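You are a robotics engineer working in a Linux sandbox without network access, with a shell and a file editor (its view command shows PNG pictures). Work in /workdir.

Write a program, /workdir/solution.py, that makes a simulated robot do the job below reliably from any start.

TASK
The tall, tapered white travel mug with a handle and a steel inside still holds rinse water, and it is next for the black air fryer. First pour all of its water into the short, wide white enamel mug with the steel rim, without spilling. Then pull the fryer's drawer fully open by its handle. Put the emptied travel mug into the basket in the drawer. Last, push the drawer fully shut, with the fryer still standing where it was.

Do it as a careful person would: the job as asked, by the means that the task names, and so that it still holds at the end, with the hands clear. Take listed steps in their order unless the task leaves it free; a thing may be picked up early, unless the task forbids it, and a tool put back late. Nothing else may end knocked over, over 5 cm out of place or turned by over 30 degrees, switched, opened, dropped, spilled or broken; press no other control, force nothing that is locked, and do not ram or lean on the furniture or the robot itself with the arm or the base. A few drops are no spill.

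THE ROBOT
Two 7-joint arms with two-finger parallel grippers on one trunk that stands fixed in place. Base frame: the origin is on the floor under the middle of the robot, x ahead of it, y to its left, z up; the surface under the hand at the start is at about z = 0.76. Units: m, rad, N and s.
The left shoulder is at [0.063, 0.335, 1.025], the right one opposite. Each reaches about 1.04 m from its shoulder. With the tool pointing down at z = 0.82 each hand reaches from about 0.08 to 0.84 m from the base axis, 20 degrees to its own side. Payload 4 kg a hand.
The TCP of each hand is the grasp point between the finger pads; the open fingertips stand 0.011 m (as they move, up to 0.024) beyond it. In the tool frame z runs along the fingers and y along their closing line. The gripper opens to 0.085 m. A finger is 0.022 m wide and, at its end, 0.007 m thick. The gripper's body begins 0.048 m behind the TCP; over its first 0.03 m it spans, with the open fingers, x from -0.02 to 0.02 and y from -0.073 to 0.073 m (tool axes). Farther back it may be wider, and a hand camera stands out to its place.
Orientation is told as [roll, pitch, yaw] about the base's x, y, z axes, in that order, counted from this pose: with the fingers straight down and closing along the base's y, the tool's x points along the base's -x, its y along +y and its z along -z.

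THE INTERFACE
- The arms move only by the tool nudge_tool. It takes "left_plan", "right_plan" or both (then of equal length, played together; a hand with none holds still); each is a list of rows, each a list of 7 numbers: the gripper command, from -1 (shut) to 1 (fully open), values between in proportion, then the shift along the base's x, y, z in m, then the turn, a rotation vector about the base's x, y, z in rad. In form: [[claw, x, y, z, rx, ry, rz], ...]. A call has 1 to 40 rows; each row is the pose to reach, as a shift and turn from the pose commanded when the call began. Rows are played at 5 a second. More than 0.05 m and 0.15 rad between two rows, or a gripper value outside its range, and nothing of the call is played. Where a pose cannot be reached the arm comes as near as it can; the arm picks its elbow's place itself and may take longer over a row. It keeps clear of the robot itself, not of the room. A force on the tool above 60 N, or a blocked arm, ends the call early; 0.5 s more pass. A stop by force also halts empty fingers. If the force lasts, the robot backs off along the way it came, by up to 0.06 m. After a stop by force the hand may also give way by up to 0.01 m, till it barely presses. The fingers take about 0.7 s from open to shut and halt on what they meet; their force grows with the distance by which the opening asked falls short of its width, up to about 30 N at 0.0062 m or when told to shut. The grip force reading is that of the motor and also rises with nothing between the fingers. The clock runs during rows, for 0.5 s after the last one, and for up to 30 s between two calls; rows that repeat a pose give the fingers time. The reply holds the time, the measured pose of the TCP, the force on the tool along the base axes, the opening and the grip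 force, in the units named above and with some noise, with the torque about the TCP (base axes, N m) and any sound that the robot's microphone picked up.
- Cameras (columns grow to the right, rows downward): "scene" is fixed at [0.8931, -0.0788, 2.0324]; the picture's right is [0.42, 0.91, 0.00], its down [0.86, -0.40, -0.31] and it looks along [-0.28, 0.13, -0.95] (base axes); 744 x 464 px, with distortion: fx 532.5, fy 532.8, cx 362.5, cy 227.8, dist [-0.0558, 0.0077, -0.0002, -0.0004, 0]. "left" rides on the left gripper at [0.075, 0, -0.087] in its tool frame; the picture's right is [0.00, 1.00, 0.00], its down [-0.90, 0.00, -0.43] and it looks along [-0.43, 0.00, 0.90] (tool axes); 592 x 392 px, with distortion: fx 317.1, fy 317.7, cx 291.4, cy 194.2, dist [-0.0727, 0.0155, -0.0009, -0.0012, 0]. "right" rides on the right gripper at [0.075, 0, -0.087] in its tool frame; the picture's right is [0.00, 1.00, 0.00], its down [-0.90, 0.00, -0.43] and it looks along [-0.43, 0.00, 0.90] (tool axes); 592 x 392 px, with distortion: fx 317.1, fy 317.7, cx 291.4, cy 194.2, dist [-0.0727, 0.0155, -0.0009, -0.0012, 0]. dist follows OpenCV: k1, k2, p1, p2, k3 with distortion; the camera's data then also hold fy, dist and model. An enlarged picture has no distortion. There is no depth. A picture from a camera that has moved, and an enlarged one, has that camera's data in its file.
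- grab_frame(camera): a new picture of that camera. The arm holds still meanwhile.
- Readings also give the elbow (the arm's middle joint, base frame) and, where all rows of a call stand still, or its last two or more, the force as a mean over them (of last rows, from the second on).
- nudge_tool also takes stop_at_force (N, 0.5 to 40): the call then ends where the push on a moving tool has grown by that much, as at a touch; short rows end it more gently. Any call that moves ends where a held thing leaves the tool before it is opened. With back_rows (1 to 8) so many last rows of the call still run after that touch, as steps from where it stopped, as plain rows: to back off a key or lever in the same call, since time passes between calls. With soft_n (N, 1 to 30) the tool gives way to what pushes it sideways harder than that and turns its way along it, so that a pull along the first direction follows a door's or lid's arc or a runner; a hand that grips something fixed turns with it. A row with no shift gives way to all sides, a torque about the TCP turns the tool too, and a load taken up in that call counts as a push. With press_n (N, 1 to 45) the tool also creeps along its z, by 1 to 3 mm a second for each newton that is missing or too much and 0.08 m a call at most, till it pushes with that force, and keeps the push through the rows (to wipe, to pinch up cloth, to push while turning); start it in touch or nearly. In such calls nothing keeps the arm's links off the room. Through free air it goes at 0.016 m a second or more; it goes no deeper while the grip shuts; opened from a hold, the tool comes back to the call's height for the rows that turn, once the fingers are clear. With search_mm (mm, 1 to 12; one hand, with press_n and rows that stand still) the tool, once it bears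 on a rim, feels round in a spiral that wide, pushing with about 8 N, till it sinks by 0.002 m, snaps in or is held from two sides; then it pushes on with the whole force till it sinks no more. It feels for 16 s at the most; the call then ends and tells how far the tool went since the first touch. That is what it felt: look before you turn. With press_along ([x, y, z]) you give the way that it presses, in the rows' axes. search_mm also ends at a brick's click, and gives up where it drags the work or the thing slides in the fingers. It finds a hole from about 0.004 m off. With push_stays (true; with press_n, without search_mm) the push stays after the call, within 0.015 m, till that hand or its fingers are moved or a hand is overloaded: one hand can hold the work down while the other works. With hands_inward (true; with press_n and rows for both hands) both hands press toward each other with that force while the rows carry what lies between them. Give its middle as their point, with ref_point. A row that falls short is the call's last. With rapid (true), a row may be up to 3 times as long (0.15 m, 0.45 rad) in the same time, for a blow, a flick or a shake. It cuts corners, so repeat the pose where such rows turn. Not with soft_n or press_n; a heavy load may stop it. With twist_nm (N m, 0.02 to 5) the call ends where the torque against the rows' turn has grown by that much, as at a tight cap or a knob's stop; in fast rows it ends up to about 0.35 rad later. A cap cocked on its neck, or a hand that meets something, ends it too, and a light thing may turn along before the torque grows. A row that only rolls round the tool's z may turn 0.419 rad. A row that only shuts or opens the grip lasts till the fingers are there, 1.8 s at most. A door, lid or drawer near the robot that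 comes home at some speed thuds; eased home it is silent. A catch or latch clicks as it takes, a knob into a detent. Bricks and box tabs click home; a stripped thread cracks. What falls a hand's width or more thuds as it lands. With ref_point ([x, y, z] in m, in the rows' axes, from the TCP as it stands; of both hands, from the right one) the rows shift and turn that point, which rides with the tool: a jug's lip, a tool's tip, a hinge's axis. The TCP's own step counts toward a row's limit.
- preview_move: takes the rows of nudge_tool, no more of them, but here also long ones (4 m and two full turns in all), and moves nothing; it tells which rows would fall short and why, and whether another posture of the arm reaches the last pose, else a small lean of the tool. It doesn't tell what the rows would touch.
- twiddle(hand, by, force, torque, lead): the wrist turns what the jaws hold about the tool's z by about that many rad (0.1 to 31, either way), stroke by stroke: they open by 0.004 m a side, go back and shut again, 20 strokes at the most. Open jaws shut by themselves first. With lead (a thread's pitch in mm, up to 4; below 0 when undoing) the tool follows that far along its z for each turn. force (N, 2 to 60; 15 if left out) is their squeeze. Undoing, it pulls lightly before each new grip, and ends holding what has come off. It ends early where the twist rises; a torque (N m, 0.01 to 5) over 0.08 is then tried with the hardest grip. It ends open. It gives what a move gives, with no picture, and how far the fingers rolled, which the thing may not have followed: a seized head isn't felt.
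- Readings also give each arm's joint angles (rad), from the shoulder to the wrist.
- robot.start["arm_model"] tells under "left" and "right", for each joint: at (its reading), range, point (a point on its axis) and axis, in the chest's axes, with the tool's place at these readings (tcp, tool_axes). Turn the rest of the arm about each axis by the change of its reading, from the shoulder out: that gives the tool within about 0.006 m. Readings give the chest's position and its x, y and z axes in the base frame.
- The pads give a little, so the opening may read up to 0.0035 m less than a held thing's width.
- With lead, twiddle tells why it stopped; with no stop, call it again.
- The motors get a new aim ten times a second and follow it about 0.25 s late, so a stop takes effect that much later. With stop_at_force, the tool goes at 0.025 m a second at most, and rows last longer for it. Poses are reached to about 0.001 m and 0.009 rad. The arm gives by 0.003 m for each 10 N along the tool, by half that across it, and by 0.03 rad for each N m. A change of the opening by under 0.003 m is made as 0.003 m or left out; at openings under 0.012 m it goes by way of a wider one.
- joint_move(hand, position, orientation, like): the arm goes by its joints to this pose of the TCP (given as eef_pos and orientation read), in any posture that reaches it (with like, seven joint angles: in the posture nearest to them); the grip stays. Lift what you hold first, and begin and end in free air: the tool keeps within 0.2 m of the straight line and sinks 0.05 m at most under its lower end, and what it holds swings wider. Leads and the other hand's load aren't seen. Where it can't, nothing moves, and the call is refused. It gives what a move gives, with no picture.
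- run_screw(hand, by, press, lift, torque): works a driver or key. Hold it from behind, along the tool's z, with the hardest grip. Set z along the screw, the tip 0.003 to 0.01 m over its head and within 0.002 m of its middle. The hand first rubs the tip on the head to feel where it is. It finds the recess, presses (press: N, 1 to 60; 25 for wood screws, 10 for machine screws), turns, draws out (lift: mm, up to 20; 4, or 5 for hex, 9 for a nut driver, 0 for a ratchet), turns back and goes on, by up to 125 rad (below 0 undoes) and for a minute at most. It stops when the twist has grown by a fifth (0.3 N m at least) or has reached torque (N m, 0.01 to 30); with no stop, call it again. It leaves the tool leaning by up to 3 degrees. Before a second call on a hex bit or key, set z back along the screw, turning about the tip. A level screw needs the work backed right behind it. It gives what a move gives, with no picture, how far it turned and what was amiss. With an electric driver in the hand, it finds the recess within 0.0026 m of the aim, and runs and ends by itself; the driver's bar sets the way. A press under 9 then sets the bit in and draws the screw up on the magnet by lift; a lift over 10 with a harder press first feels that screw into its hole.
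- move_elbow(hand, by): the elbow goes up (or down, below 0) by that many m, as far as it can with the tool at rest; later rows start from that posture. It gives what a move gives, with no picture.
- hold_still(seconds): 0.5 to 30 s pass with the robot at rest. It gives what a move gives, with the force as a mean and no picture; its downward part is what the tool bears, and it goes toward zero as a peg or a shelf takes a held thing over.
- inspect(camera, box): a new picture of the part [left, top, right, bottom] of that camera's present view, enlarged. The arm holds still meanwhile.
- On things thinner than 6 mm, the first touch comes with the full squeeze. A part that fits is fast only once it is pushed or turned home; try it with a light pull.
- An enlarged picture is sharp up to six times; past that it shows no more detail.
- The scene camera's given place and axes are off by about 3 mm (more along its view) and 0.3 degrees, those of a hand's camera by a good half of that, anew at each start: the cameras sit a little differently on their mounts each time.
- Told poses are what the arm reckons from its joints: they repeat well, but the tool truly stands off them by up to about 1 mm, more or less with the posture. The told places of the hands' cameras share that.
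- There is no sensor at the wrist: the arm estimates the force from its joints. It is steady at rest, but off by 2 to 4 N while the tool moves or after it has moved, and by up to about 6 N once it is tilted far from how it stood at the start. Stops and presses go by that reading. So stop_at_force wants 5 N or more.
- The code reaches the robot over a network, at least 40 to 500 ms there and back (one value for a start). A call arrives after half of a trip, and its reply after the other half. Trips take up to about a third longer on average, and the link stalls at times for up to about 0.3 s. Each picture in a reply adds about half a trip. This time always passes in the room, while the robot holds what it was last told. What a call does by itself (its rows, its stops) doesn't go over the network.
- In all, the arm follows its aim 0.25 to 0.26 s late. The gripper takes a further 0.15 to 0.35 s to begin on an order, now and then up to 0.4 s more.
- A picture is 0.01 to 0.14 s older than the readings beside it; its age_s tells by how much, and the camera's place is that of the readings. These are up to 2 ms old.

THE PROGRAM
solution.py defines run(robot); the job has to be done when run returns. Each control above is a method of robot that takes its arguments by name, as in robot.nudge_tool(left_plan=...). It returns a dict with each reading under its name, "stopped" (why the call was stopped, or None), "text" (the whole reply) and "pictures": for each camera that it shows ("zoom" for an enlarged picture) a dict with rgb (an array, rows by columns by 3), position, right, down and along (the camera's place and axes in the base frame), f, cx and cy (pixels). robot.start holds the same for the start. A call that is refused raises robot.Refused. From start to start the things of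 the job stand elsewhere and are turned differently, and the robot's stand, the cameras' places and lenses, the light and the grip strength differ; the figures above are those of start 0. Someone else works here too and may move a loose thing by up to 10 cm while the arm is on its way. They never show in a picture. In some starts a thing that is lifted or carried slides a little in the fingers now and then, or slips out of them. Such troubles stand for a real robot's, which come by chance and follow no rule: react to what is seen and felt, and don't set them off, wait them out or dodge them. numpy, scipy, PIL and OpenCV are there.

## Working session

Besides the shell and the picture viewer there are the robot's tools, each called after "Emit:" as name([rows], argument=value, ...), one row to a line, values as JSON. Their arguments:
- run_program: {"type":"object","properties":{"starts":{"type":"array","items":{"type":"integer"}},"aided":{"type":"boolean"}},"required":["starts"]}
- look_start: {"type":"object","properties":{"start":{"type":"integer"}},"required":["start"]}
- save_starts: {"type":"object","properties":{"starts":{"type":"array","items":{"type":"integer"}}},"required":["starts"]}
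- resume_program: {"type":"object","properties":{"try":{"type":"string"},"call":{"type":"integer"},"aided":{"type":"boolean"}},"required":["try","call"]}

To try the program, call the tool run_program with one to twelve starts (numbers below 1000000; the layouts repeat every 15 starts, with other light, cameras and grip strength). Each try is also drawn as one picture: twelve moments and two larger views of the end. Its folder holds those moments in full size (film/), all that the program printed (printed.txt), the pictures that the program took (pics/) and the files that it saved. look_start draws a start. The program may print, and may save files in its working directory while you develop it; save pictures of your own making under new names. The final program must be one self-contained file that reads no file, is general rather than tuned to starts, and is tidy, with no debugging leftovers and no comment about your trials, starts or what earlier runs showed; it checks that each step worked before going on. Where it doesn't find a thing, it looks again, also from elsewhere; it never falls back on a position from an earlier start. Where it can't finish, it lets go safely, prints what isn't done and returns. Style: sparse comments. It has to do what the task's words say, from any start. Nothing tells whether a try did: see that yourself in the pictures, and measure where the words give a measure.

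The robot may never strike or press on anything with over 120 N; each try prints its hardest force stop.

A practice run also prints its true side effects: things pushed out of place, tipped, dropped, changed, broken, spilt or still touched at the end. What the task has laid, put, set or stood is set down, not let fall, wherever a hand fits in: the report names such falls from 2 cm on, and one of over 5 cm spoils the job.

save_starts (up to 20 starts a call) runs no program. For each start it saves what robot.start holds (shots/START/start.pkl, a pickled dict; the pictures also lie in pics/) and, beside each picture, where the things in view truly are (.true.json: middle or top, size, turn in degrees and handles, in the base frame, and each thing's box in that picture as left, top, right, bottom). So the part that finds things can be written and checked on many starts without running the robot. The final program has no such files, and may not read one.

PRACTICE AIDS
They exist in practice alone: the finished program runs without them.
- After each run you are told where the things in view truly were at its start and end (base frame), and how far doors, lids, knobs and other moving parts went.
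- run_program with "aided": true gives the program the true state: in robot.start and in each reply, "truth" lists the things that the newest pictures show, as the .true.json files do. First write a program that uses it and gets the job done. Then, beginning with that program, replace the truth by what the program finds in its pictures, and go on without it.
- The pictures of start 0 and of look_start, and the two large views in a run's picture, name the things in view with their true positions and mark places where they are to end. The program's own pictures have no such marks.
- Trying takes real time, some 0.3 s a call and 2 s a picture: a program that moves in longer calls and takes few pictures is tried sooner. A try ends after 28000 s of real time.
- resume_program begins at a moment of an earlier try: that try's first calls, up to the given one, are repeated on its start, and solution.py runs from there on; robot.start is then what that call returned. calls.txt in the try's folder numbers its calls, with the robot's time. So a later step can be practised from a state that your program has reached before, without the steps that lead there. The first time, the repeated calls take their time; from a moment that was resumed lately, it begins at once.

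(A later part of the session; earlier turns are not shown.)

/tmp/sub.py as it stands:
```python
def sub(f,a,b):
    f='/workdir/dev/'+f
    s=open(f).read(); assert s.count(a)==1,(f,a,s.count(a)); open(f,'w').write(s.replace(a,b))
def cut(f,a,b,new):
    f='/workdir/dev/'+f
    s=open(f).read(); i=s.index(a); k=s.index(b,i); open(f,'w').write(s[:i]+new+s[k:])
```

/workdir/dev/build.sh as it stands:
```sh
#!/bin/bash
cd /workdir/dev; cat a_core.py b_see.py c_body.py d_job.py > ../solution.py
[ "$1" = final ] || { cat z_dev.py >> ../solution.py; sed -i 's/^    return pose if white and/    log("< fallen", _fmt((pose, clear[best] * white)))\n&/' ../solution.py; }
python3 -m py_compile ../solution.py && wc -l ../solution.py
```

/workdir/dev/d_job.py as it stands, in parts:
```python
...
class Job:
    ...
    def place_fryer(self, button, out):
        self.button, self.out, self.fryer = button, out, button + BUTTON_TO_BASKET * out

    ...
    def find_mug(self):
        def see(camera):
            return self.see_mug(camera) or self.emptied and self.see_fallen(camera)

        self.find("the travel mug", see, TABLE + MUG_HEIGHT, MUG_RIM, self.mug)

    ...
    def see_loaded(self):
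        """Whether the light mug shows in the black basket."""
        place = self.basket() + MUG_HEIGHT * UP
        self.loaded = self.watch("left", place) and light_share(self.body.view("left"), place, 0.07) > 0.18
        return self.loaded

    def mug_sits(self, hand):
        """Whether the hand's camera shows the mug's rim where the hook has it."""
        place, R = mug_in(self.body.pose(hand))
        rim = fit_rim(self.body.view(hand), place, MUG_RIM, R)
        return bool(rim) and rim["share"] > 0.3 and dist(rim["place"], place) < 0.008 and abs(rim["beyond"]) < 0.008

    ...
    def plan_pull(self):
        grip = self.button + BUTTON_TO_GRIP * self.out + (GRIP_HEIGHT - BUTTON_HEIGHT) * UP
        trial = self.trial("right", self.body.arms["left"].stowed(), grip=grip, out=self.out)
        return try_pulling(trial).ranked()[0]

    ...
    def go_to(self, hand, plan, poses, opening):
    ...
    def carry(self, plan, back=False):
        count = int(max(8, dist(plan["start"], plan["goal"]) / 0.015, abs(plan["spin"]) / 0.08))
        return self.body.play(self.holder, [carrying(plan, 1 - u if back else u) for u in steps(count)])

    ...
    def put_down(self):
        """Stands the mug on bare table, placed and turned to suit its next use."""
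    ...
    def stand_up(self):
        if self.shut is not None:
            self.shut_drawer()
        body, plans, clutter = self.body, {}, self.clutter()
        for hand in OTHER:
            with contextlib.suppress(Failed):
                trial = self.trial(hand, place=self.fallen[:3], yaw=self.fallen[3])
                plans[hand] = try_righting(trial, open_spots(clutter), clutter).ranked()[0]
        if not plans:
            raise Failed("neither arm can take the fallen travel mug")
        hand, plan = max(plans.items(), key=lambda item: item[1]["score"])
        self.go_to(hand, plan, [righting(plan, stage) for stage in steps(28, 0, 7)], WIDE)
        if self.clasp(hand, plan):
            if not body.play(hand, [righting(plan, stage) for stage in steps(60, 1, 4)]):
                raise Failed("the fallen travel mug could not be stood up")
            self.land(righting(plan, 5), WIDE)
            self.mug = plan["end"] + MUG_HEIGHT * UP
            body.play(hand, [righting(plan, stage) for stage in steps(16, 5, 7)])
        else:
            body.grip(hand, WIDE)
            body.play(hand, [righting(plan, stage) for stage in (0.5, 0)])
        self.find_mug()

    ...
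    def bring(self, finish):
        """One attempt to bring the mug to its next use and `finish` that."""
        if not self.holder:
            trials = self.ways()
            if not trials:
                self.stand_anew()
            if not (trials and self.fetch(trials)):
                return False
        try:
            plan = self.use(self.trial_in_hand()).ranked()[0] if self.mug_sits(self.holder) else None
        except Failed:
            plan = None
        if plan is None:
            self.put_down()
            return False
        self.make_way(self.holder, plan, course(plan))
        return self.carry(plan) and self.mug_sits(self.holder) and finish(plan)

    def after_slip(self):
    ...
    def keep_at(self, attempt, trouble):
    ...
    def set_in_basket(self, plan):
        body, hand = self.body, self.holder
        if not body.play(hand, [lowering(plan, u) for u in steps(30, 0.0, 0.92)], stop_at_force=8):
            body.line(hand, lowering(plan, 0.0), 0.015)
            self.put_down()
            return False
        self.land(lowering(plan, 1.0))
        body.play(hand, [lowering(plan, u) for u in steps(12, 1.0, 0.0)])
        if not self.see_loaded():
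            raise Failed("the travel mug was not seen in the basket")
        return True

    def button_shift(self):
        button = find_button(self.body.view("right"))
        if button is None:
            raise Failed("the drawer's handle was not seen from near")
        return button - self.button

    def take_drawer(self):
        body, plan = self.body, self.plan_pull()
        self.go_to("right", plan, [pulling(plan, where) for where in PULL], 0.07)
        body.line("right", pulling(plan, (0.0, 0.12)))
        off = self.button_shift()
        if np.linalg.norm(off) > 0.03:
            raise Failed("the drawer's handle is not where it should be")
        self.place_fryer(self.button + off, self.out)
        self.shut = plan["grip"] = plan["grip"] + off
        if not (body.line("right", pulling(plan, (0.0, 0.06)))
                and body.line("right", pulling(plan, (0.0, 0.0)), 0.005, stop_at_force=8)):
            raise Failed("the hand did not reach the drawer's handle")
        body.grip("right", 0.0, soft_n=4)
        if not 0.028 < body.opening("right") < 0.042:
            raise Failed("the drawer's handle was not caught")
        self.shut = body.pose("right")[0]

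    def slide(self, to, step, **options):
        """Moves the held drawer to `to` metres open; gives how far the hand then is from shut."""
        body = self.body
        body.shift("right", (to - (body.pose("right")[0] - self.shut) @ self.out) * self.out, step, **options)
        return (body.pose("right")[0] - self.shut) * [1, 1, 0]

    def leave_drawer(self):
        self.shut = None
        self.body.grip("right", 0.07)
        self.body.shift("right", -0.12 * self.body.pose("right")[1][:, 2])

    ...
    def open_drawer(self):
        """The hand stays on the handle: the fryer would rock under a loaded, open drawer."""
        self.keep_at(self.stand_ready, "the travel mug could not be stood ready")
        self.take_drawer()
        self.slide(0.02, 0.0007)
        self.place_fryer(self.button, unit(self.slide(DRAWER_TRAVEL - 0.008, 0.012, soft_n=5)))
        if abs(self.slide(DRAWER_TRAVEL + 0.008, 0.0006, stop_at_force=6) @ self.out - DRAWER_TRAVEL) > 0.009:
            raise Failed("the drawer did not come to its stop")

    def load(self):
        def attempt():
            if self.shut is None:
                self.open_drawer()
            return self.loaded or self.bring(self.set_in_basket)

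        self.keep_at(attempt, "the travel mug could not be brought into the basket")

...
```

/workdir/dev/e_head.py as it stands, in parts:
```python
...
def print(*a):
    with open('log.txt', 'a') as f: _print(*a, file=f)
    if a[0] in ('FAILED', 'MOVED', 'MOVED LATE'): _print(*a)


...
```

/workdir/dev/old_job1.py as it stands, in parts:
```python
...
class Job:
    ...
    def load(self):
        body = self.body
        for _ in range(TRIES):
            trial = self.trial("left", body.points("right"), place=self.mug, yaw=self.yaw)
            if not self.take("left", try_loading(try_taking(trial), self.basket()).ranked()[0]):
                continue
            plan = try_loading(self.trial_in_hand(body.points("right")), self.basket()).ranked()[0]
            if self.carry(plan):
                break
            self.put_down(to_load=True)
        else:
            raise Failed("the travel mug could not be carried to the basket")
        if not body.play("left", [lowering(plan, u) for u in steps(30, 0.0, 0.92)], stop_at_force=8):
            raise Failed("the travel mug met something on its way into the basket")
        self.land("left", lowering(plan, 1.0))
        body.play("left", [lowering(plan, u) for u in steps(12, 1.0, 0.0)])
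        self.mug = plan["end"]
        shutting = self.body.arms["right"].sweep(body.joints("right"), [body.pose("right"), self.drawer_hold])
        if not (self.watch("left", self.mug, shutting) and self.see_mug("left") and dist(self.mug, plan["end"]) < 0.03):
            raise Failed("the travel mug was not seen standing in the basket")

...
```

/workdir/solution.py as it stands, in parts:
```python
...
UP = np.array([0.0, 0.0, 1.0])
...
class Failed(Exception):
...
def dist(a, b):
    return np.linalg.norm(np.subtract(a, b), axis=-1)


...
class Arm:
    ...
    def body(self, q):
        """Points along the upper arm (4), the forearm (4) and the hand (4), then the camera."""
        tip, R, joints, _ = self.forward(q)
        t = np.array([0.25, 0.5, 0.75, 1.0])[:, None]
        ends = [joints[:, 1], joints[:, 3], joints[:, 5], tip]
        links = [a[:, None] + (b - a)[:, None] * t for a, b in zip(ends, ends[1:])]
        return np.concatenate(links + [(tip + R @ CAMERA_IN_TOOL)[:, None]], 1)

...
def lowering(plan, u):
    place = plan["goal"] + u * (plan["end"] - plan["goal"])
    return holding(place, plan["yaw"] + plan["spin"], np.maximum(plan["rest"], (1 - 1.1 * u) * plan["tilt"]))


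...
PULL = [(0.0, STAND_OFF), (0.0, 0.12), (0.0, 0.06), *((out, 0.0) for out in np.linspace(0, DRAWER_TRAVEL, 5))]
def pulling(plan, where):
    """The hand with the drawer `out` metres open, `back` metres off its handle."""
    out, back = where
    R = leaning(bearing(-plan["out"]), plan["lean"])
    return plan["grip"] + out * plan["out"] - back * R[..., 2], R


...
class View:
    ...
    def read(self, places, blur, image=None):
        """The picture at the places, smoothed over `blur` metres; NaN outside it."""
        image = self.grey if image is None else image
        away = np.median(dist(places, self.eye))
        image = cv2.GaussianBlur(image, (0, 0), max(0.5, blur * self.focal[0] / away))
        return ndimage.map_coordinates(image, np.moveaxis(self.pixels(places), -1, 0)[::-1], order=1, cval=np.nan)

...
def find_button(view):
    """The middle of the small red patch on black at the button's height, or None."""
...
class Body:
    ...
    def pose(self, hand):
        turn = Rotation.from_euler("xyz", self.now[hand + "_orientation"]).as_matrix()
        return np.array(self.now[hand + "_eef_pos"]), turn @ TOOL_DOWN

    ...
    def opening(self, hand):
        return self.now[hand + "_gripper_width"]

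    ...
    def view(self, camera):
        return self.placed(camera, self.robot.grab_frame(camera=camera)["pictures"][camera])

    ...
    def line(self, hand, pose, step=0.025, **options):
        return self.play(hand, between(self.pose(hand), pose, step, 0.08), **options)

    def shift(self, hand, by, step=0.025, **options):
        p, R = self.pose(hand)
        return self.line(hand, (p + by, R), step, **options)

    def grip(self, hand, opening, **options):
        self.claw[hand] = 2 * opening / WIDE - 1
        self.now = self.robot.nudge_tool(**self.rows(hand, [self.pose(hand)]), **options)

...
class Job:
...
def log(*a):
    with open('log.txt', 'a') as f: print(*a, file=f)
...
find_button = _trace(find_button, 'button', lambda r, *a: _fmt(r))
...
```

View /workdir/runs/033_start220/film.png

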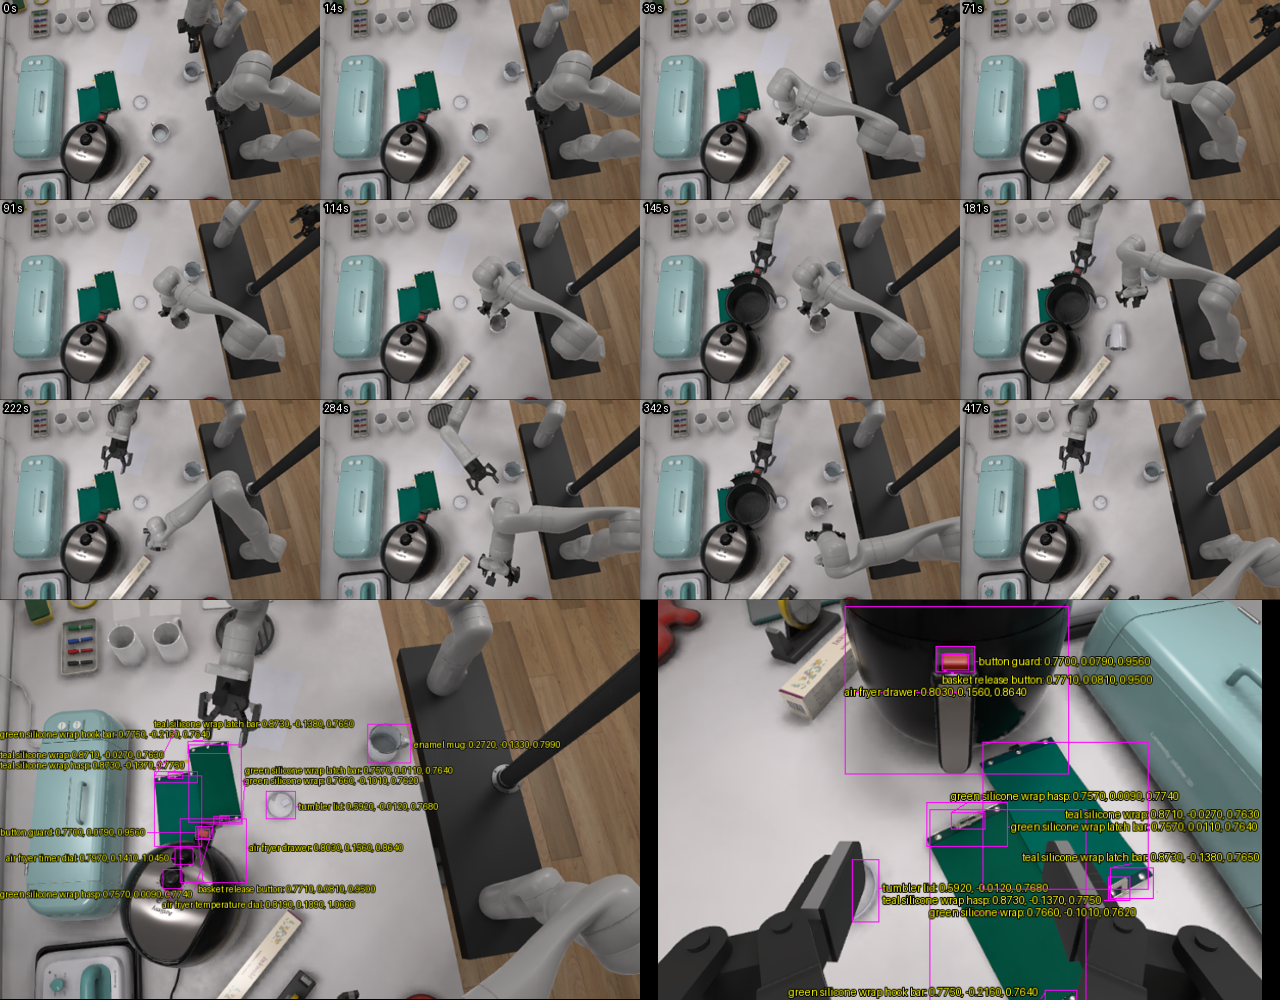

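```bash
cd /workdir/dev; cat > e16.py <<'E'

_sv = Job.survey
def _survey(self):
    _sv(self)
    self.odd = self.mug[1] > 0.1
    self.cup = self.cup + ([0.05, 0.07, 0] if self.odd else [0.02, -0.025, 0]); self.mug = self.mug + [0.05, 0.06, 0]; self.yaw += 0.4
Job.survey = _survey
def _sib(self, plan): raise Failed("staged")
Job.set_in_basket = _sib
E
./build.sh; cat e16.py >> ../solution.py
```

```text
1395 ../solution.py
```

Emit:
run_program(starts=[6,12], aided=true)

```text
start 6: the program ran to its end; ended at 247 s after 139 calls; force stops 0; side effects: none; picture: runs/034_start6/film.png
truly, at the start (base frame, m): travel mug middle [0.472, 0.116, 0.822], turned 129.0 degrees; enamel mug middle [0.294, -0.285, 0.799], turned 9.0 degrees; air fryer drawer middle [0.853, 0.206, 0.864], slid to 0.0 (shut 0.0, open 0.235)
truly, at the end (base frame, m): travel mug middle [0.82, 0.079, 0.87], turned 163.0 degrees; enamel mug middle [0.294, -0.285, 0.799], turned 9.0 degrees; air fryer drawer middle [0.758, -0.007, 0.864], slid to 0.2327 (shut 0.0, open 0.235); air fryer basket top [0.786, 0.066, 0.807], turned -114.0 degrees; button guard middle [0.724, -0.083, 0.956], slid to 0.0 (shut 0.0, open 0.022); air fryer timer dial middle [0.846, 0.191, 1.045], turned to 0.0 degrees (shut 0.0, open 300.0); basket release button middle [0.725, -0.082, 0.95], slid to -0.0 (shut 0.0, open 0.005); basket catch middle [0.745, -0.037, 0.941], slid to -0.0 (shut 0.0, open 0.012); fryer basket middle [0.786, 0.066, 0.866], turned -114.0 degrees; air fryer temperature dial middle [0.869, 0.239, 1.066], turned to 0.0 degrees (shut 0.0, open 240.0); butcher paper sheet middle [0.64, -0.266, 0.76], its own corners [[0.622, -0.117, 0.76], [0.52, -0.357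, 0.761], [0.658, -0.415, 0.761], [0.76, -0.176, 0.76]], 100% lying open; air fryer middle [0.886, 0.279, 0.912], turned -114.0 degrees; green silicone wrap hook bar middle [0.825, -0.166, 0.764], turned 95.0 degrees; tumbler lid middle [0.642, 0.038, 0.768], turned -70.0 degrees; green silicone wrap middle [0.816, -0.051, 0.762], its own corners [[0.88, -0.151, 0.766], [0.864, 0.058, 0.766], [0.752, 0.049, 0.766], [0.769, -0.16, 0.766]], 100% lying open; teal silicone wrap hook bar middle [0.918, 0.138, 0.764], turned -89.0 degrees
truly, parts that move: air fryer drawer slides from 0 (shut) to 235 (open) mm: 0 at the start, 0 to 235 on the way, 232.7 at the end; button guard slides from 0 (shut) to 22 (open) mm: 0 at the start, 0 to 0 on the way, 0 at the end; basket release button slides from 0 (shut) to 5 (open) mm: -0 at the start, -0 to -0 on the way, -0 at the end; air fryer timer dial turns from 0 (shut) to 300 (open) degrees: 0 at the start, 0 to 0 on the way, 0 at the end; air fryer temperature dial turns from 0 (shut) to 240 (open) degrees: 0 at the start, 0 to 0 on the way, 0 at the end; green silicone wrap hasp turns from 0 (shut) to -80 (open) degrees: 128 at the start, 128 to 128 on the way, 128 at the end; teal silicone wrap hasp turns from 0 (shut) to -80 (open) degrees: 124 at the start, 124 to 124 on the way, 124 at the end; plotter hood turns from 0 (shut) to 105 (open) degrees: -0 at the start, -0 to -0 on the way, -0 at the end
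Stopped: staged. Not done: putting the mug in the basket, shutting the drawer.

start 12: the program ran to its end; ended at 238 s after 127 calls; force stops 0; side effects: none; picture: runs/034_start12/film.png
truly, at the start (base frame, m): travel mug middle [0.404, -0.025, 0.822], turned 110.0 degrees; enamel mug middle [0.403, -0.224, 0.799], turned 160.0 degrees; air fryer drawer middle [0.803, 0.206, 0.864], slid to 0.0 (shut 0.0, open 0.235)
truly, at the end (base frame, m): travel mug middle [0.443, 0.274, 0.822], turned 121.0 degrees; enamel mug middle [0.403, -0.224, 0.799], turned 160.0 degrees; air fryer drawer middle [0.71, -0.009, 0.864], slid to 0.235 (shut 0.0, open 0.235); air fryer basket top [0.741, 0.062, 0.807], turned -113.0 degrees; button guard middle [0.677, -0.086, 0.956], slid to 0.0 (shut 0.0, open 0.022); basket release button middle [0.677, -0.085, 0.95], slid to -0.0 (shut 0.0, open 0.005); basket catch middle [0.697, -0.039, 0.941], slid to -0.0 (shut 0.0, open 0.012); butcher paper sheet middle [0.59, -0.266, 0.76], its own corners [[0.572, -0.117, 0.76], [0.47, -0.357, 0.761], [0.608, -0.415, 0.761], [0.71, -0.176, 0.76]], 100% lying open; green silicone wrap hook bar middle [0.775, -0.166, 0.764], turned 95.0 degrees; green silicone wrap middle [0.766, -0.051, 0.762], its own corners [[0.83, -0.151, 0.766], [0.814, 0.058, 0.766], [0.702, 0.049, 0.766], [0.719, -0.16, 0.766]], 100% lying open; heat tape piece middle [0.839, -0.13, 0.76], turned -42.0 degrees; fryer basket middle [0.741, 0.062, 0.866], turned -113.0 degrees; tumbler lid middle [0.592, 0.038, 0.768], turned -70.0 degrees; teal silicone wrap hasp middle [0.873, -0.087, 0.775], turned to 124.0 degrees (shut 0.0, open -80.0); teal silicone wrap latch bar middle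 [0.873, -0.088, 0.765], turned -89.0 degrees; trivet middle [0.63, -0.52, 0.769], turned -85.0 degrees
truly, parts that move: air fryer drawer slides from 0 (shut) to 235 (open) mm: 0 at the start, 0 to 235 on the way, 235 at the end; button guard slides from 0 (shut) to 22 (open) mm: 0 at the start, 0 to 0 on the way, 0 at the end; air fryer timer dial turns from 0 (shut) to 300 (open) degrees: 0 at the start, 0 to 0 on the way, 0 at the end; basket release button slides from 0 (shut) to 5 (open) mm: -0 at the start, -0 to -0 on the way, -0 at the end; air fryer temperature dial turns from 0 (shut) to 240 (open) degrees: 0 at the start, 0 to 0 on the way, 0 at the end; green silicone wrap hasp turns from 0 (shut) to -80 (open) degrees: 128 at the start, 128 to 128 on the way, 128 at the end; plotter hood turns from 0 (shut) to 105 (open) degrees: -0 at the start, -0 to -0 on the way, -0 at the end; teal silicone wrap hasp turns from 0 (shut) to -80 (open) degrees: 124 at the start, 124 to 124 on the way, 124 at the end
Stopped: staged. Not done: putting the mug in the basket, shutting the drawer.
```

```bash
cd /workdir/dev; python3 sm.py 034; python3 dr.py 034; for s in 6 12; do sed -n '/> tip_out/,/< pour/p' ../runs/034_start$s/log.txt | grep -v 'insp\|joint' | cut -c1-130 | head -40; done
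```

```text
6 LRL:FTT hook ['128', '128'] tint 52 50 54 50 51 8 -1 -7 -6 cup ['0.80 0.46 0.29 0.80 F', '0.95 0.95 T'] plan ['0.777 100 151 0 0', '0.441 100 151 0 -40'] F6 watch 4 ref 0 none 8 short 0 ['< load FAILED staged', '< put_down FAILED the arm has no room for the motion']
12 RRL:FTT hook ['128', '128'] tint 51 51 52 51 52 9 2 -2 -7 cup ['0.93 0.94 F', '0.83 0.81 T'] plan ['0.779 120 190 0 0', '0.779 120 190 0 0'] F7 watch 5 ref 0 none 0 short 0 ['< load FAILED staged']
== 034_start12
w w w [0.46 -0.30 0.984 t1] [0.41 -0.04 0.985 t0] w [0.45 -0.27 0.984 t1] [0.46 -0.30 0.957 t37] [0.45 -0.27 0.984 t0] open_drawer put_down #74:the force on the tool  w #92:the force on the tool  [0.42 0.20 0.900 t1] [0.42 0.20 0.985 t1] [0.75 0.05 1.098 t21] load FAILED staged let_go put_down #120:the force on the tool  [0.45 0.26 0.884 t0]
== 034_start6
w w w w [0.28 -0.35 0.984 t1] [0.27 -0.38 0.957 t38] [0.28 -0.35 0.984 t0] open_drawer put_down #88:the force on the tool  #110:the force on the tool  [0.80 0.05 1.098 t19] load FAILED staged let_go put_down [0.80 0.05 1.099 t19] put_down FAILED the arm has no room for the motion #135:the force on the tool 
> tip_out
  # 55 grab left ((t [0.338, -0.2668, 0.984] 1.745 0) (e [0.2797, -0.2873, 0.838] -2.985 0))
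< fit None 0.0s
  # 57 grab scene ((t [0.338, -0.2668, 0.984] 1.745 0) (e [0.2797, -0.2873, 0.838] -2.985 0))
< fit {place=[0.3024, -0.2768, 0.838] beyond=-0.129 share=0.800 shine=0.445} 0.0s
< fit None 0.0s
< fit {place=[0.2178, -0.0814, 0.838] beyond=-0.257 share=0.467 shine=0.163} 0.0s
< fit None 0.0s
  # 62 79.6 nudge right [0.3481, -0.3223, 0.9473] F [-0.5, 0.1, -1.8] w 0.0128  
  # 63 86.3 nudge right [0.4387, 0.1364, 0.9481] F [-1.3, -0.2, -1.1] w 0.0128  
  # 64 87.3 nudge right [0.4478, 0.1455, 0.9475] F [-1.6, 0.9, -2.7] w 0.0128  
> find the enamel mug
  # 65 grab left ((t [0.484, 0.0994, 0.984] -0.890 0) (e [0.2797, -0.2873, 0.838] -2.985 0))
< fit {place=[0.3045, -0.1687, 0.838] beyond=0.028 share=0.292 shine=0.357} 0.0s
< fit {place=[0.2764, -0.2972, 0.838] beyond=0.005 share=0.808 shine=-0.033} 0.0s
< find None 0.1s
< tip_out False 0.4s
  # 68 grab right ((t [0.483, 0.1004, 0.985] -0.890 0) (e [0.2797, -0.2873, 0.838] -2.985 0))
< fit {place=[0.4828, 0.1017, 0.9845] beyond=-0.002 share=0.625 shine=0.467} 0.0s
< tint 0.050 0.0s
< plan {yaw=-0.894 room=0.441 cost=0.323 aim=100 turns=0.000 tilt=0.000 spin=151 lip=0 drift=-40 score=0.118} 0.0s
> watch left
< plan {room=0.600 cost=1.008 around=0 slant=57 away=0.620 roll=60 swivel=-40 flip=0.000 score=-0.408} 0.0s
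< route none 0.1s
< route none 0.1s
< route none 0.1s
< route none 0.1s
< route none 0.1s
< route none 0.1s
< route none 0.1s
< route none 0.1s
< route len 1.71 direct 1.71 0.1s
< watch True 0.7s
  # 71 101.5 nudge right [0.2887, -0.4009, 0.9474] F [-0.5, 1.6, -0.7] w 0.0128  
  # 72 102.6 nudge right [0.295, -0.4038, 0.947] F [-2.2, 1.8, -0.6] w 0.0128  
  # 73 grab right ((t [0.284, -0.3478, 0.984] 1.745 1) (e [0.2797, -0.2873, 0.838] -2.985 0))
< fit {place=[0.2842, -0.3497, 0.9842] beyond=-0.002 share=0.658 shine=0.663} 0.0s
< tint 0.051 0.0s
> tip_out
  # 74 grab left ((t [0.284, -0.3488, 0.984] 1.745 1) (e [0.2797, -0.2873, 0.838] -2.985 0))
> tip_out
  # 47 grab left ((t [0.4612, -0.2988, 0.984] 2.094 1) (e [0.4166, -0.229, 0.838] -0.349 0))
< fit {place=[0.4186, -0.2291, 0.838] beyond=-0.001 share=0.933 shine=-0.135} 0.0s
  # 49 69.4 nudge right [0.489, -0.3465, 0.9465] F [1.1, 1.0, -2.1] w 0.0128  
  # 50 76.2 nudge right [0.3665, -0.0696, 0.9473] F [0.8, -2.4, -2.7] w 0.0128  
  # 51 79.3 nudge right [0.3923, 0.0101, 0.9481] F [-0.2, -1.3, -3.1] w 0.0128  
> find the enamel mug
  # 52 grab left ((t [0.412, -0.0434, 0.985] -1.222 0) (e [0.4166, -0.229, 0.838] -0.349 0))
< fit {place=[0.4187, -0.229, 0.838] beyond=0.000 share=0.942 shine=-0.118} 0.0s
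< find None 0.1s
< tip_out False 0.2s
  # 54 grab right ((t [0.412, -0.0434, 0.985] -1.222 0) (e [0.4166, -0.229, 0.838] -0.349 0))
< fit {place=[0.4114, -0.044, 0.9851] beyond=-0.002 share=0.667 shine=0.442} 0.0s
< tint 0.051 0.0s
< plan {yaw=-1.217 room=0.779 cost=0.203 aim=120 turns=1.000 tilt=0.000 spin=190 lip=0 drift=0 score=0.576} 0.0s
> watch left
< plan {room=0.600 cost=0.535 around=240 slant=57 away=0.620 roll=-60 swivel=0 flip=0.000 score=0.065} 0.0s
< route len 0.06 direct 0.06 0.1s
< watch True 0.2s
  # 57 89.0 nudge right [0.4188, -0.2861, 0.948] F [-0.6, 1.7, -2.6] w 0.0128  
  # 58 91.8 nudge right [0.4738, -0.323, 0.9473] F [1.9, 0.0, -4.3] w 0.0128  
  # 59 grab right ((t [0.4452, -0.2738, 0.984] 2.094 1) (e [0.4166, -0.229, 0.838] -0.349 0))
< fit {place=[0.4458, -0.2752, 0.9845] beyond=-0.001 share=0.633 shine=0.642} 0.0s
< tint 0.052 0.0s
> tip_out
  # 60 grab left ((t [0.4452, -0.2738, 0.984] 2.094 1) (e [0.4166, -0.229, 0.838] -0.349 0))
< fit {place=[0.4183, -0.2291, 0.838] beyond=-0.002 share=0.833 shine=-0.096} 0.0s
  # 62 95.7 nudge right [0.4738, -0.3258, 0.9387] F [0.1, -1.3, -5.0] w 0.0128  
  # 63 grab left ((t [0.4575, -0.2967, 0.957] 2.077 37) (e [0.4166, -0.229, 0.838] -0.349 0))
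< fit {place=[0.4183, -0.2295, 0.838] beyond=-0.003 share=0.817 shine=-0.105} 0.0s
  # 65 101.4 nudge right [0.4556, -0.2921, 0.9495] F [-0.5, -1.7, -6.6] w 0.0128  
  # 66 106.0 nudge right [0.4281, -0.246, 0.9632] F [-1.5, -1.1, -6.7] w 0.0128  
  # 67 109.7 hold_ right [0.4281, -0.2462, 0.9634] F [-1.4, -1.1, -6.8] w 0.0128  
  # 68 114.7 nudge right [0.4735, -0.323, 0.9472] F [0.3, -0.6, -2.1] w 0.0128  
  # 69 grab right ((t [0.4452, -0.2738, 0.984] 2.094 0) (e [0.4166, -0.229, 0.838] -0.349 0))
< tint 0.009 0.0s
< tip_out True 0.3s
< pour None 4.2s
```

```bash
cd /workdir/dev; cat > /tmp/ed.py <<'E'
exec(open('/tmp/sub.py').read())
sub('d_job.py','''        return self.carry(plan) and self.mug_sits(self.holder) and finish(plan)
''','''        if self.carry(plan):
            if self.mug_sits(self.holder):
                return finish(plan)
            self.carry(plan, back=True)
        return False
''')
sub('d_job.py','''            body.line(hand, lowering(plan, 0.0), 0.015)
            self.put_down()
''','''            body.line(hand, lowering(plan, 0.0), 0.015)
            self.carry(plan, back=True)
            self.put_down()
''')
E
python3 /tmp/ed.py; cat > e17.py <<'E'

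_sib = Job.set_in_basket
def _s2(self, plan):
    self.n = getattr(self, 'n', 0) + 1
    if self.n == 1:
        plan = dict(plan, end=plan['end'] - 0.03 * UP)
    return _sib(self, plan)
Job.set_in_basket = _s2
_ms = Job.mug_sits
def _m2(self, hand):
    if self.holder and self.shut is not None and self.body.pose(hand)[0][2] > 1.02 and not hasattr(self, 'lied'): self.lied = 2
    if getattr(self, 'lied', 0): self.lied -= 1; return False
    return _ms(self, hand)
Job.mug_sits = _m2
E
./build.sh; cat e17.py >> ../solution.py
python3 - <<'E'
import glob,re,json,numpy as np
for d in sorted(glob.glob('/workdir/runs/03[23]_*')):
    s=int(d.split('start')[1]); t=json.load(open(glob.glob(f'/workdir/shots/{s%15}/pics/*scene.true.json')[0])); t=t if isinstance(t,list) else t.get('things',t)
    a={x['name']:x for x in t}['enamel mug']; y=np.radians(a['yaw']); c=np.array(a['centre'][:2])-.0145*np.array([np.cos(y),np.sin(y)])
    L=open(d+'/log.txt').read(); u=L[:L.index('< survey')]; v=L[L.index('> tip_out'):L.index('< tip_out')]
    f=lambda u:[np.array(eval(x)) for x in re.findall(r'place=(\[[^,]*,[^,]*), 0\.838\]',u.replace(', 0.838]','], 0.838]'))]
    print(s,(1000*(f(u)[-1]-c)).round(0),[(1000*(p-c)).round(0).tolist() for p in f(v)])
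E
```

```text
1400 ../solution.py
210 [-2.  0.] [[-5.0, -7.0], [-5.0, -7.0]]
211 [-0.  2.] [[1.0, -5.0], [1.0, -5.0]]
212 [-2.  2.] [[5.0, 2.0], [5.0, 2.0]]
213 [-2.  1.] [[-3.0, -1.0], [-4.0, -1.0]]
214 [-2. -3.] [[-4.0, -2.0], [-4.0, -2.0]]
215 [-4. -1.] [[3.0, -10.0], [3.0, -10.0]]
216 [-4.  1.] [[2.0, -5.0], [2.0, -6.0]]
217 [-4. -1.] [[-2.0, -8.0], [-2.0, -9.0]]
217 [-4. -1.] [[-2.0, -8.0], [-2.0, -9.0]]
218 [-2. -1.] [[-1.0, 1.0], [-1.0, -0.0]]
219 [-4. -2.] [[-1.0, -7.0], [-1.0, -7.0]]
220 [-1.  2.] [[-1.0, 1.0], [-2.0, 1.0]]
221 [-3. -0.] [[2.0, 4.0], [3.0, 3.0]]
222 [-3.  1.] [[-1.0, -5.0], [-1.0, -5.0]]
223 [-1. -0.] [[0.0, -6.0], [1.0, -6.0]]
224 [-3.  0.] [[-2.0, 5.0], [-2.0, 6.0]]
```

Emit:
run_program(starts=[14], aided=true)

```text
start 14: the program ran to its end; ended at 337 s after 204 calls; force stops 0; side effects: none; picture: runs/035_start14/film.png
truly, at the start (base frame, m): travel mug middle [0.318, -0.111, 0.822], turned -176.0 degrees; enamel mug middle [0.449, -0.267, 0.799], turned -112.0 degrees; air fryer drawer middle [0.853, 0.206, 0.864], slid to 0.0 (shut 0.0, open 0.235)
truly, at the end (base frame, m): travel mug middle [0.882, 0.279, 0.87], turned 140.0 degrees; enamel mug middle [0.449, -0.267, 0.799], turned -112.0 degrees; air fryer drawer middle [0.853, 0.206, 0.864], slid to 0.0 (shut 0.0, open 0.235); button guard middle [0.82, 0.129, 0.956], slid to 0.0 (shut 0.0, open 0.022); basket release button middle [0.821, 0.131, 0.95], slid to -0.0 (shut 0.0, open 0.005); basket catch middle [0.84, 0.176, 0.941], slid to -0.0 (shut 0.0, open 0.012); green silicone wrap middle [0.816, -0.051, 0.762], its own corners [[0.88, -0.151, 0.766], [0.864, 0.058, 0.766], [0.752, 0.049, 0.766], [0.769, -0.16, 0.766]],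 100% lying open; air fryer timer dial middle [0.847, 0.191, 1.045], turned to 0.0 degrees (shut 0.0, open 300.0); tumbler lid middle [0.642, 0.038, 0.768], turned -70.0 degrees; green silicone wrap hasp middle [0.807, 0.059, 0.774], turned to 128.0 degrees (shut 0.0, open -80.0); green silicone wrap latch bar middle [0.807, 0.061, 0.764], turned 95.0 degrees; green silicone wrap hook bar middle [0.825, -0.166, 0.764], turned 95.0 degrees; teal silicone wrap hasp middle [0.923, -0.087, 0.775], turned to 124.0 degrees (shut 0.0, open -80.0); teal silicone wrap latch bar middle [0.923, -0.088, 0.765], turned -89.0 degrees; air fryer temperature dial middle [0.869, 0.239, 1.066], turned to 0.0 degrees (shut 0.0, open 240.0); teal silicone wrap middle [0.921, 0.023, 0.763], its own corners [[0.859, 0.126, 0.766], [0.863, -0.082, 0.768], [0.982, -0.079, 0.766], [0.978, 0.128, 0.766]], 100% lying open
truly, parts that move: air fryer drawer slides from 0 (shut) to 235 (open) mm: 0 at the start, 0 to 235 on the way, 0 at the end; green silicone wrap hasp turns from 0 (shut) to -80 (open) degrees: 128 at the start, 128 to 128 on the way, 128 at the end; button guard slides from 0 (shut) to 22 (open) mm: 0 at the start, 0 to 0 on the way, 0 at the end; basket release button slides from 0 (shut) to 5 (open) mm: -0 at the start, -0 to -0 on the way, -0 at the end; air fryer timer dial turns from 0 (shut) to 300 (open) degrees: 0 at the start, 0 to 0 on the way, 0 at the end; air fryer temperature dial turns from 0 (shut) to 240 (open) degrees: 0 at the start, 0 to 0 on the way, 0 at the end; teal silicone wrap hasp turns from 0 (shut) to -80 (open) degrees: 124 at the start, 124 to 124 on the way, 124 at the end; plotter hood turns from 0 (shut) to 105 (open) degrees: -0 at the start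, -0 to -0 on the way, -0 at the end
Done.
```

```bash
cd /workdir/dev; python3 sm.py 035; python3 dr.py 035
```

```text
14 RLLLL:TFTTT hook ['129', '129', '129', '129'] tint 54 55 50 6 10 6 7 2 -5 7 2 -6 cup ['0.62 0.59 T'] plan ['0.774 240 -124 0 40'] F7 watch 6 ref 0 none 0 short 0 
== 035_start14
w [0.34 -0.11 0.900 t1] [0.34 -0.11 0.986 t1] w [0.48 -0.21 0.984 t1] [0.48 -0.21 0.985 t1] [0.47 -0.18 0.958 t37] [0.48 -0.21 0.986 t1] open_drawer put_down w #57:the force on the tool  [0.43 -0.01 0.884 t0] #79:the force on the tool  w [0.36 -0.01 0.900 t1] [0.36 -0.01 0.985 t1] put_down [0.36 -0.01 0.986 t1] #133:the force on the tool  [0.46 0.21 0.884 t0] [0.46 0.21 0.900 t1] [0.46 0.21 0.986 t1] [0.80 0.05 1.098 t21] set_in_basket #156:the force on the tool  put_down [0.46 0.21 0.986 t2] #163:the force on the tool  [0.46 0.21 0.884 t0] [0.46 0.21 0.900 t1] [0.46 0.21 0.985 t1] [0.80 0.05 1.099 t21] set_in_basket #188:the force on the tool  w [0.80 0.05 0.932 t0] shut_drawer w
```

```bash
cd /workdir/dev; cat > /tmp/ed.py <<'E'
exec(open('/tmp/sub.py').read())
sub('d_job.py','''        if not self.see_loaded():
            raise Failed("the travel mug was not seen in the basket")
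        return True
''','''        self.mug = plan["end"]
        if not self.see_loaded():
            self.find_mug()
            self.loaded = self.fallen is None and dist(self.mug, plan["end"]) < 0.05
        return self.loaded
''')
cut('d_job.py','    def button_shift(self):','    def slide(self','''    def button_shift(self):
        for _ in range(3):
            button = find_button(self.body.view("right"))
            if button is not None:
                return button - self.button
            self.body.shift("right", 0.025 * (UP + self.out))
        raise Failed("the drawer's handle was not seen from near")

    def take_drawer(self):
        body, plan = self.body, self.plan_pull()
        self.go_to("right", plan, [pulling(plan, where) for where in PULL], 0.07)
        body.line("right", pulling(plan, (0.0, 0.12)))
        off = self.button_shift()
        self.place_fryer(self.button + off, self.out)
        if np.linalg.norm(off) > 0.03:
            return False
        self.shut = plan["grip"] = plan["grip"] + off
        if (body.line("right", pulling(plan, (0.0, 0.06)))
                and body.line("right", pulling(plan, (0.0, 0.0)), 0.005, stop_at_force=8)):
            body.grip("right", 0.0, soft_n=4)
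        if 0.028 < body.opening("right") < 0.042:
            self.shut = body.pose("right")[0]
            return True
        self.leave_drawer()
        return False

''')
sub('d_job.py','''        self.take_drawer()
''','''        self.keep_at(self.take_drawer, "the drawer's handle could not be taken")
''')
E
python3 /tmp/ed.py; ./build.sh final; sed -n '/^LOOKOUTS/,$p' ../solution.py | sed -n '250,330p;400,560p'
```

```text
1341 ../solution.py
        return False

    def carry(self, plan, back=False):
        count = int(max(8, dist(plan["start"], plan["goal"]) / 0.015, abs(plan["spin"]) / 0.08))
        return self.body.play(self.holder, [carrying(plan, 1 - u if back else u) for u in steps(count)])

    def land(self, pose, opening=ROUND_STRAP):
        """Lowers the mug till it stands, and lets go."""
        body, hand = self.body, self.holder
        if body.line(hand, (pose[0] + 0.008 * UP, pose[1]), 0.005, stop_at_force=8):
            body.shift(hand, -0.014 * UP, 0.002, stop_at_force=6)
        body.grip(hand, opening)
        self.holder = None

    def leave_mug(self, hand, hover):
        self.body.grip(hand, ROUND_STRAP)
        self.body.shift(hand, (TABLE + MUG_HEIGHT + hover - mug_in(self.body.pose(hand))[0][2]) * UP, 0.015)
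        if not self.see_mug(hand):
            self.find_mug()

    def put_down(self):
        """Stands the mug on bare table, placed and turned to suit its next use."""
        hand = self.holder
        spots = np.vstack([open_spots(self.clutter()), self.home])
        trial = try_standing(self.trial_in_hand(), spots, self.cup, self.drawer())
        stands, which = np.unique(np.column_stack([trial["end"], trial["aim"]]), axis=0, return_inverse=True)
        worth = np.full(len(stands), -3.0)
        for later in self.ways(stands).values():
            np.maximum.at(worth, later["stand"].astype(int), later["room"] - later["cost"])
        trial["cost"] = trial["cost"] - worth[which.ravel()]
        plan = trial.ranked()[0]
        self.make_way(hand, plan, course(plan))
        if not self.carry(plan):
            raise Failed("the travel mug could not be carried back")
        self.body.line(hand, lowering(plan, 0.6), 0.015)
        self.land(lowering(plan, 1.0))
        self.mug, self.yaw = plan["end"], wrap(plan["aim"])
        self.leave_mug(hand, plan["hover"])

    def stand_anew(self):
        if self.shut is not None:
            self.shut_drawer()
        trials = self.ways(onward=False)
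        if not trials:
            raise Failed("neither arm can take the travel mug")
        if self.fetch(trials):
            self.put_down()

    def stand_up(self):
        if self.shut is not None:
            self.shut_drawer()
        body, plans, clutter = self.body, {}, self.clutter()
        for hand in OTHER:
            with contextlib.suppress(Failed):
                trial = self.trial(hand, place=self.fallen[:3], yaw=self.fallen[3])
                plans[hand] = try_righting(trial, open_spots(clutter), clutter).ranked()[0]
        if not plans:
            raise Failed("neither arm can take the fallen travel mug")
        hand, plan = max(plans.items(), key=lambda item: item[1]["score"])
        self.go_to(hand, plan, [righting(plan, stage) for stage in steps(28, 0, 7)], WIDE)
        if self.clasp(hand, plan):
            if not body.play(hand, [righting(plan, stage) for stage in steps(60, 1, 4)]):
                raise Failed("the fallen travel mug could not be stood up")
            self.land(righting(plan, 5), WIDE)
            self.mug = plan["end"] + MUG_HEIGHT * UP
            body.play(hand, [righting(plan, stage) for stage in steps(16, 5, 7)])
        else:
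            body.grip(hand, WIDE)
            body.play(hand, [righting(plan, stage) for stage in (0.5, 0)])
        self.find_mug()

    def clasp(self, hand, plan):
        body = self.body
        if not self.see_fallen(hand) or dist(self.fallen[:3], plan["place"]) > 0.03:
            return False
        plan["place"], plan["yaw"] = self.fallen[:3], plan["yaw"] + wrap(self.fallen[3] - plan["yaw"])
        if body.line(hand, righting(plan, 0.5)) and body.line(hand, righting(plan, 1), 0.005, stop_at_force=8):
            body.grip(hand, 0.0)
        if 0.069 < body.opening(hand) < 0.079:
            self.holder = hand
        return self.holder == hand
        self.emptied = self.emptied and not self.holds_water()
        if not self.emptied:
            self.carry(plan, back=True)
            self.find_cup()
            self.cup_hidden = dist(self.cup, plan["cup"]) < 0.018
        return self.emptied

    # ---- the drawer

    def stand_ready(self):
        if self.holder:
            self.put_down()
        elif self.ways():
            return True
        else:
            self.stand_anew()
        return False

    def set_in_basket(self, plan):
        body, hand = self.body, self.holder
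        if not body.play(hand, [lowering(plan, u) for u in steps(30, 0.0, 0.92)], stop_at_force=8):
            body.line(hand, lowering(plan, 0.0), 0.015)
            self.carry(plan, back=True)
            self.put_down()
            return False
        self.land(lowering(plan, 1.0))
        body.play(hand, [lowering(plan, u) for u in steps(12, 1.0, 0.0)])
        self.mug = plan["end"]
        if not self.see_loaded():
            self.find_mug()
            self.loaded = self.fallen is None and dist(self.mug, plan["end"]) < 0.05
        return self.loaded

    def button_shift(self):
        for _ in range(3):
            button = find_button(self.body.view("right"))
            if button is not None:
                return button - self.button
            self.body.shift("right", 0.025 * (UP + self.out))
        raise Failed("the drawer's handle was not seen from near")

    def take_drawer(self):
        body, plan = self.body, self.plan_pull()
        self.go_to("right", plan, [pulling(plan, where) for where in PULL], 0.07)
        body.line("right", pulling(plan, (0.0, 0.12)))
        off = self.button_shift()
        self.place_fryer(self.button + off, self.out)
        if np.linalg.norm(off) > 0.03:
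            return False
        self.shut = plan["grip"] = plan["grip"] + off
        if (body.line("right", pulling(plan, (0.0, 0.06)))
                and body.line("right", pulling(plan, (0.0, 0.0)), 0.005, stop_at_force=8)):
            body.grip("right", 0.0, soft_n=4)
        if 0.028 < body.opening("right") < 0.042:
            self.shut = body.pose("right")[0]
            return True
        self.leave_drawer()
        return False

    def slide(self, to, step, **options):
        """Moves the held drawer to `to` metres open; gives how far the hand then is from shut."""
        body = self.body
        body.shift("right", (to - (body.pose("right")[0] - self.shut) @ self.out) * self.out, step, **options)
        return (body.pose("right")[0] - self.shut) * [1, 1, 0]

    def leave_drawer(self):
        self.shut = None
        self.body.grip("right", 0.07)
        self.body.shift("right", -0.12 * self.body.pose("right")[1][:, 2])

    # ---- the steps

    def survey(self):
        self.bare = bare_table(self.body.view("scene"))
        if not self.see_fryer("scene"):
            self.find("the fryer", self.see_fryer, TABLE + BUTTON_HEIGHT)
        self.find_mug()
        self.find_cup()
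        self.home = self.mug

    def pour(self):
        self.keep_at(lambda: self.emptied or self.bring(self.tip_out), "the travel mug could not be emptied")

    def open_drawer(self):
        """The hand stays on the handle: the fryer would rock under a loaded, open drawer."""
        self.keep_at(self.stand_ready, "the travel mug could not be stood ready")
        self.keep_at(self.take_drawer, "the drawer's handle could not be taken")
        self.slide(0.02, 0.0007)
        self.place_fryer(self.button, unit(self.slide(DRAWER_TRAVEL - 0.008, 0.012, soft_n=5)))
        if abs(self.slide(DRAWER_TRAVEL + 0.008, 0.0006, stop_at_force=6) @ self.out - DRAWER_TRAVEL) > 0.009:
            raise Failed("the drawer did not come to its stop")

    def load(self):
        def attempt():
            if self.shut is None:
                self.open_drawer()
            return self.loaded or self.bring(self.set_in_basket)

        self.keep_at(attempt, "the travel mug could not be brought into the basket")

    def shut_drawer(self):
        body = self.body
        p, R = body.pose("right")
        self.make_way("right", dict(first=body.joints("right")),
                      between((p, R), (self.shut, R), 0.06, 1.0) + [(self.shut - 0.12 * R[:, 2], R)])
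        self.slide(0.008, 0.012, soft_n=5)
        for to in (0.004, 0.001, -0.001, -0.002):
            self.slide(to, 0.001)
        self.leave_drawer()
        if np.linalg.norm(self.button_shift()) > 0.005:
            raise Failed("the drawer's button is not back in its place")
        body.shift("right", (0.12 - STAND_OFF) * R[:, 2])

    def let_go(self):
        body = self.body
        with contextlib.suppress(Failed, body.robot.Refused):
            if self.holder and self.fallen is None:
                self.put_down()
        with contextlib.suppress(Failed, body.robot.Refused):
            if self.holder:
                body.shift(self.holder, (TABLE - body.pose(self.holder)[0][2]) * UP, 0.005, stop_at_force=6)
                body.grip(self.holder, WIDE)
                body.shift(self.holder, 0.12 * UP)
        if self.shut is not None:
            self.leave_drawer()


def run(robot):
    job = Job(robot)
    tasks = [("finding the things", job.survey), ("pouring out the water", job.pour),
             ("opening the drawer", job.open_drawer), ("putting the mug in the basket", job.load),
             ("shutting the drawer", job.shut_drawer)]
    for done, (_, task) in enumerate(tasks):
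        try:
            task()
        except Exception as reason:
            print(f"Stopped: {reason}. Not done: {', '.join(name for name, _ in tasks[done:])}.")
            job.let_go()
            return
    print("Done.")
```

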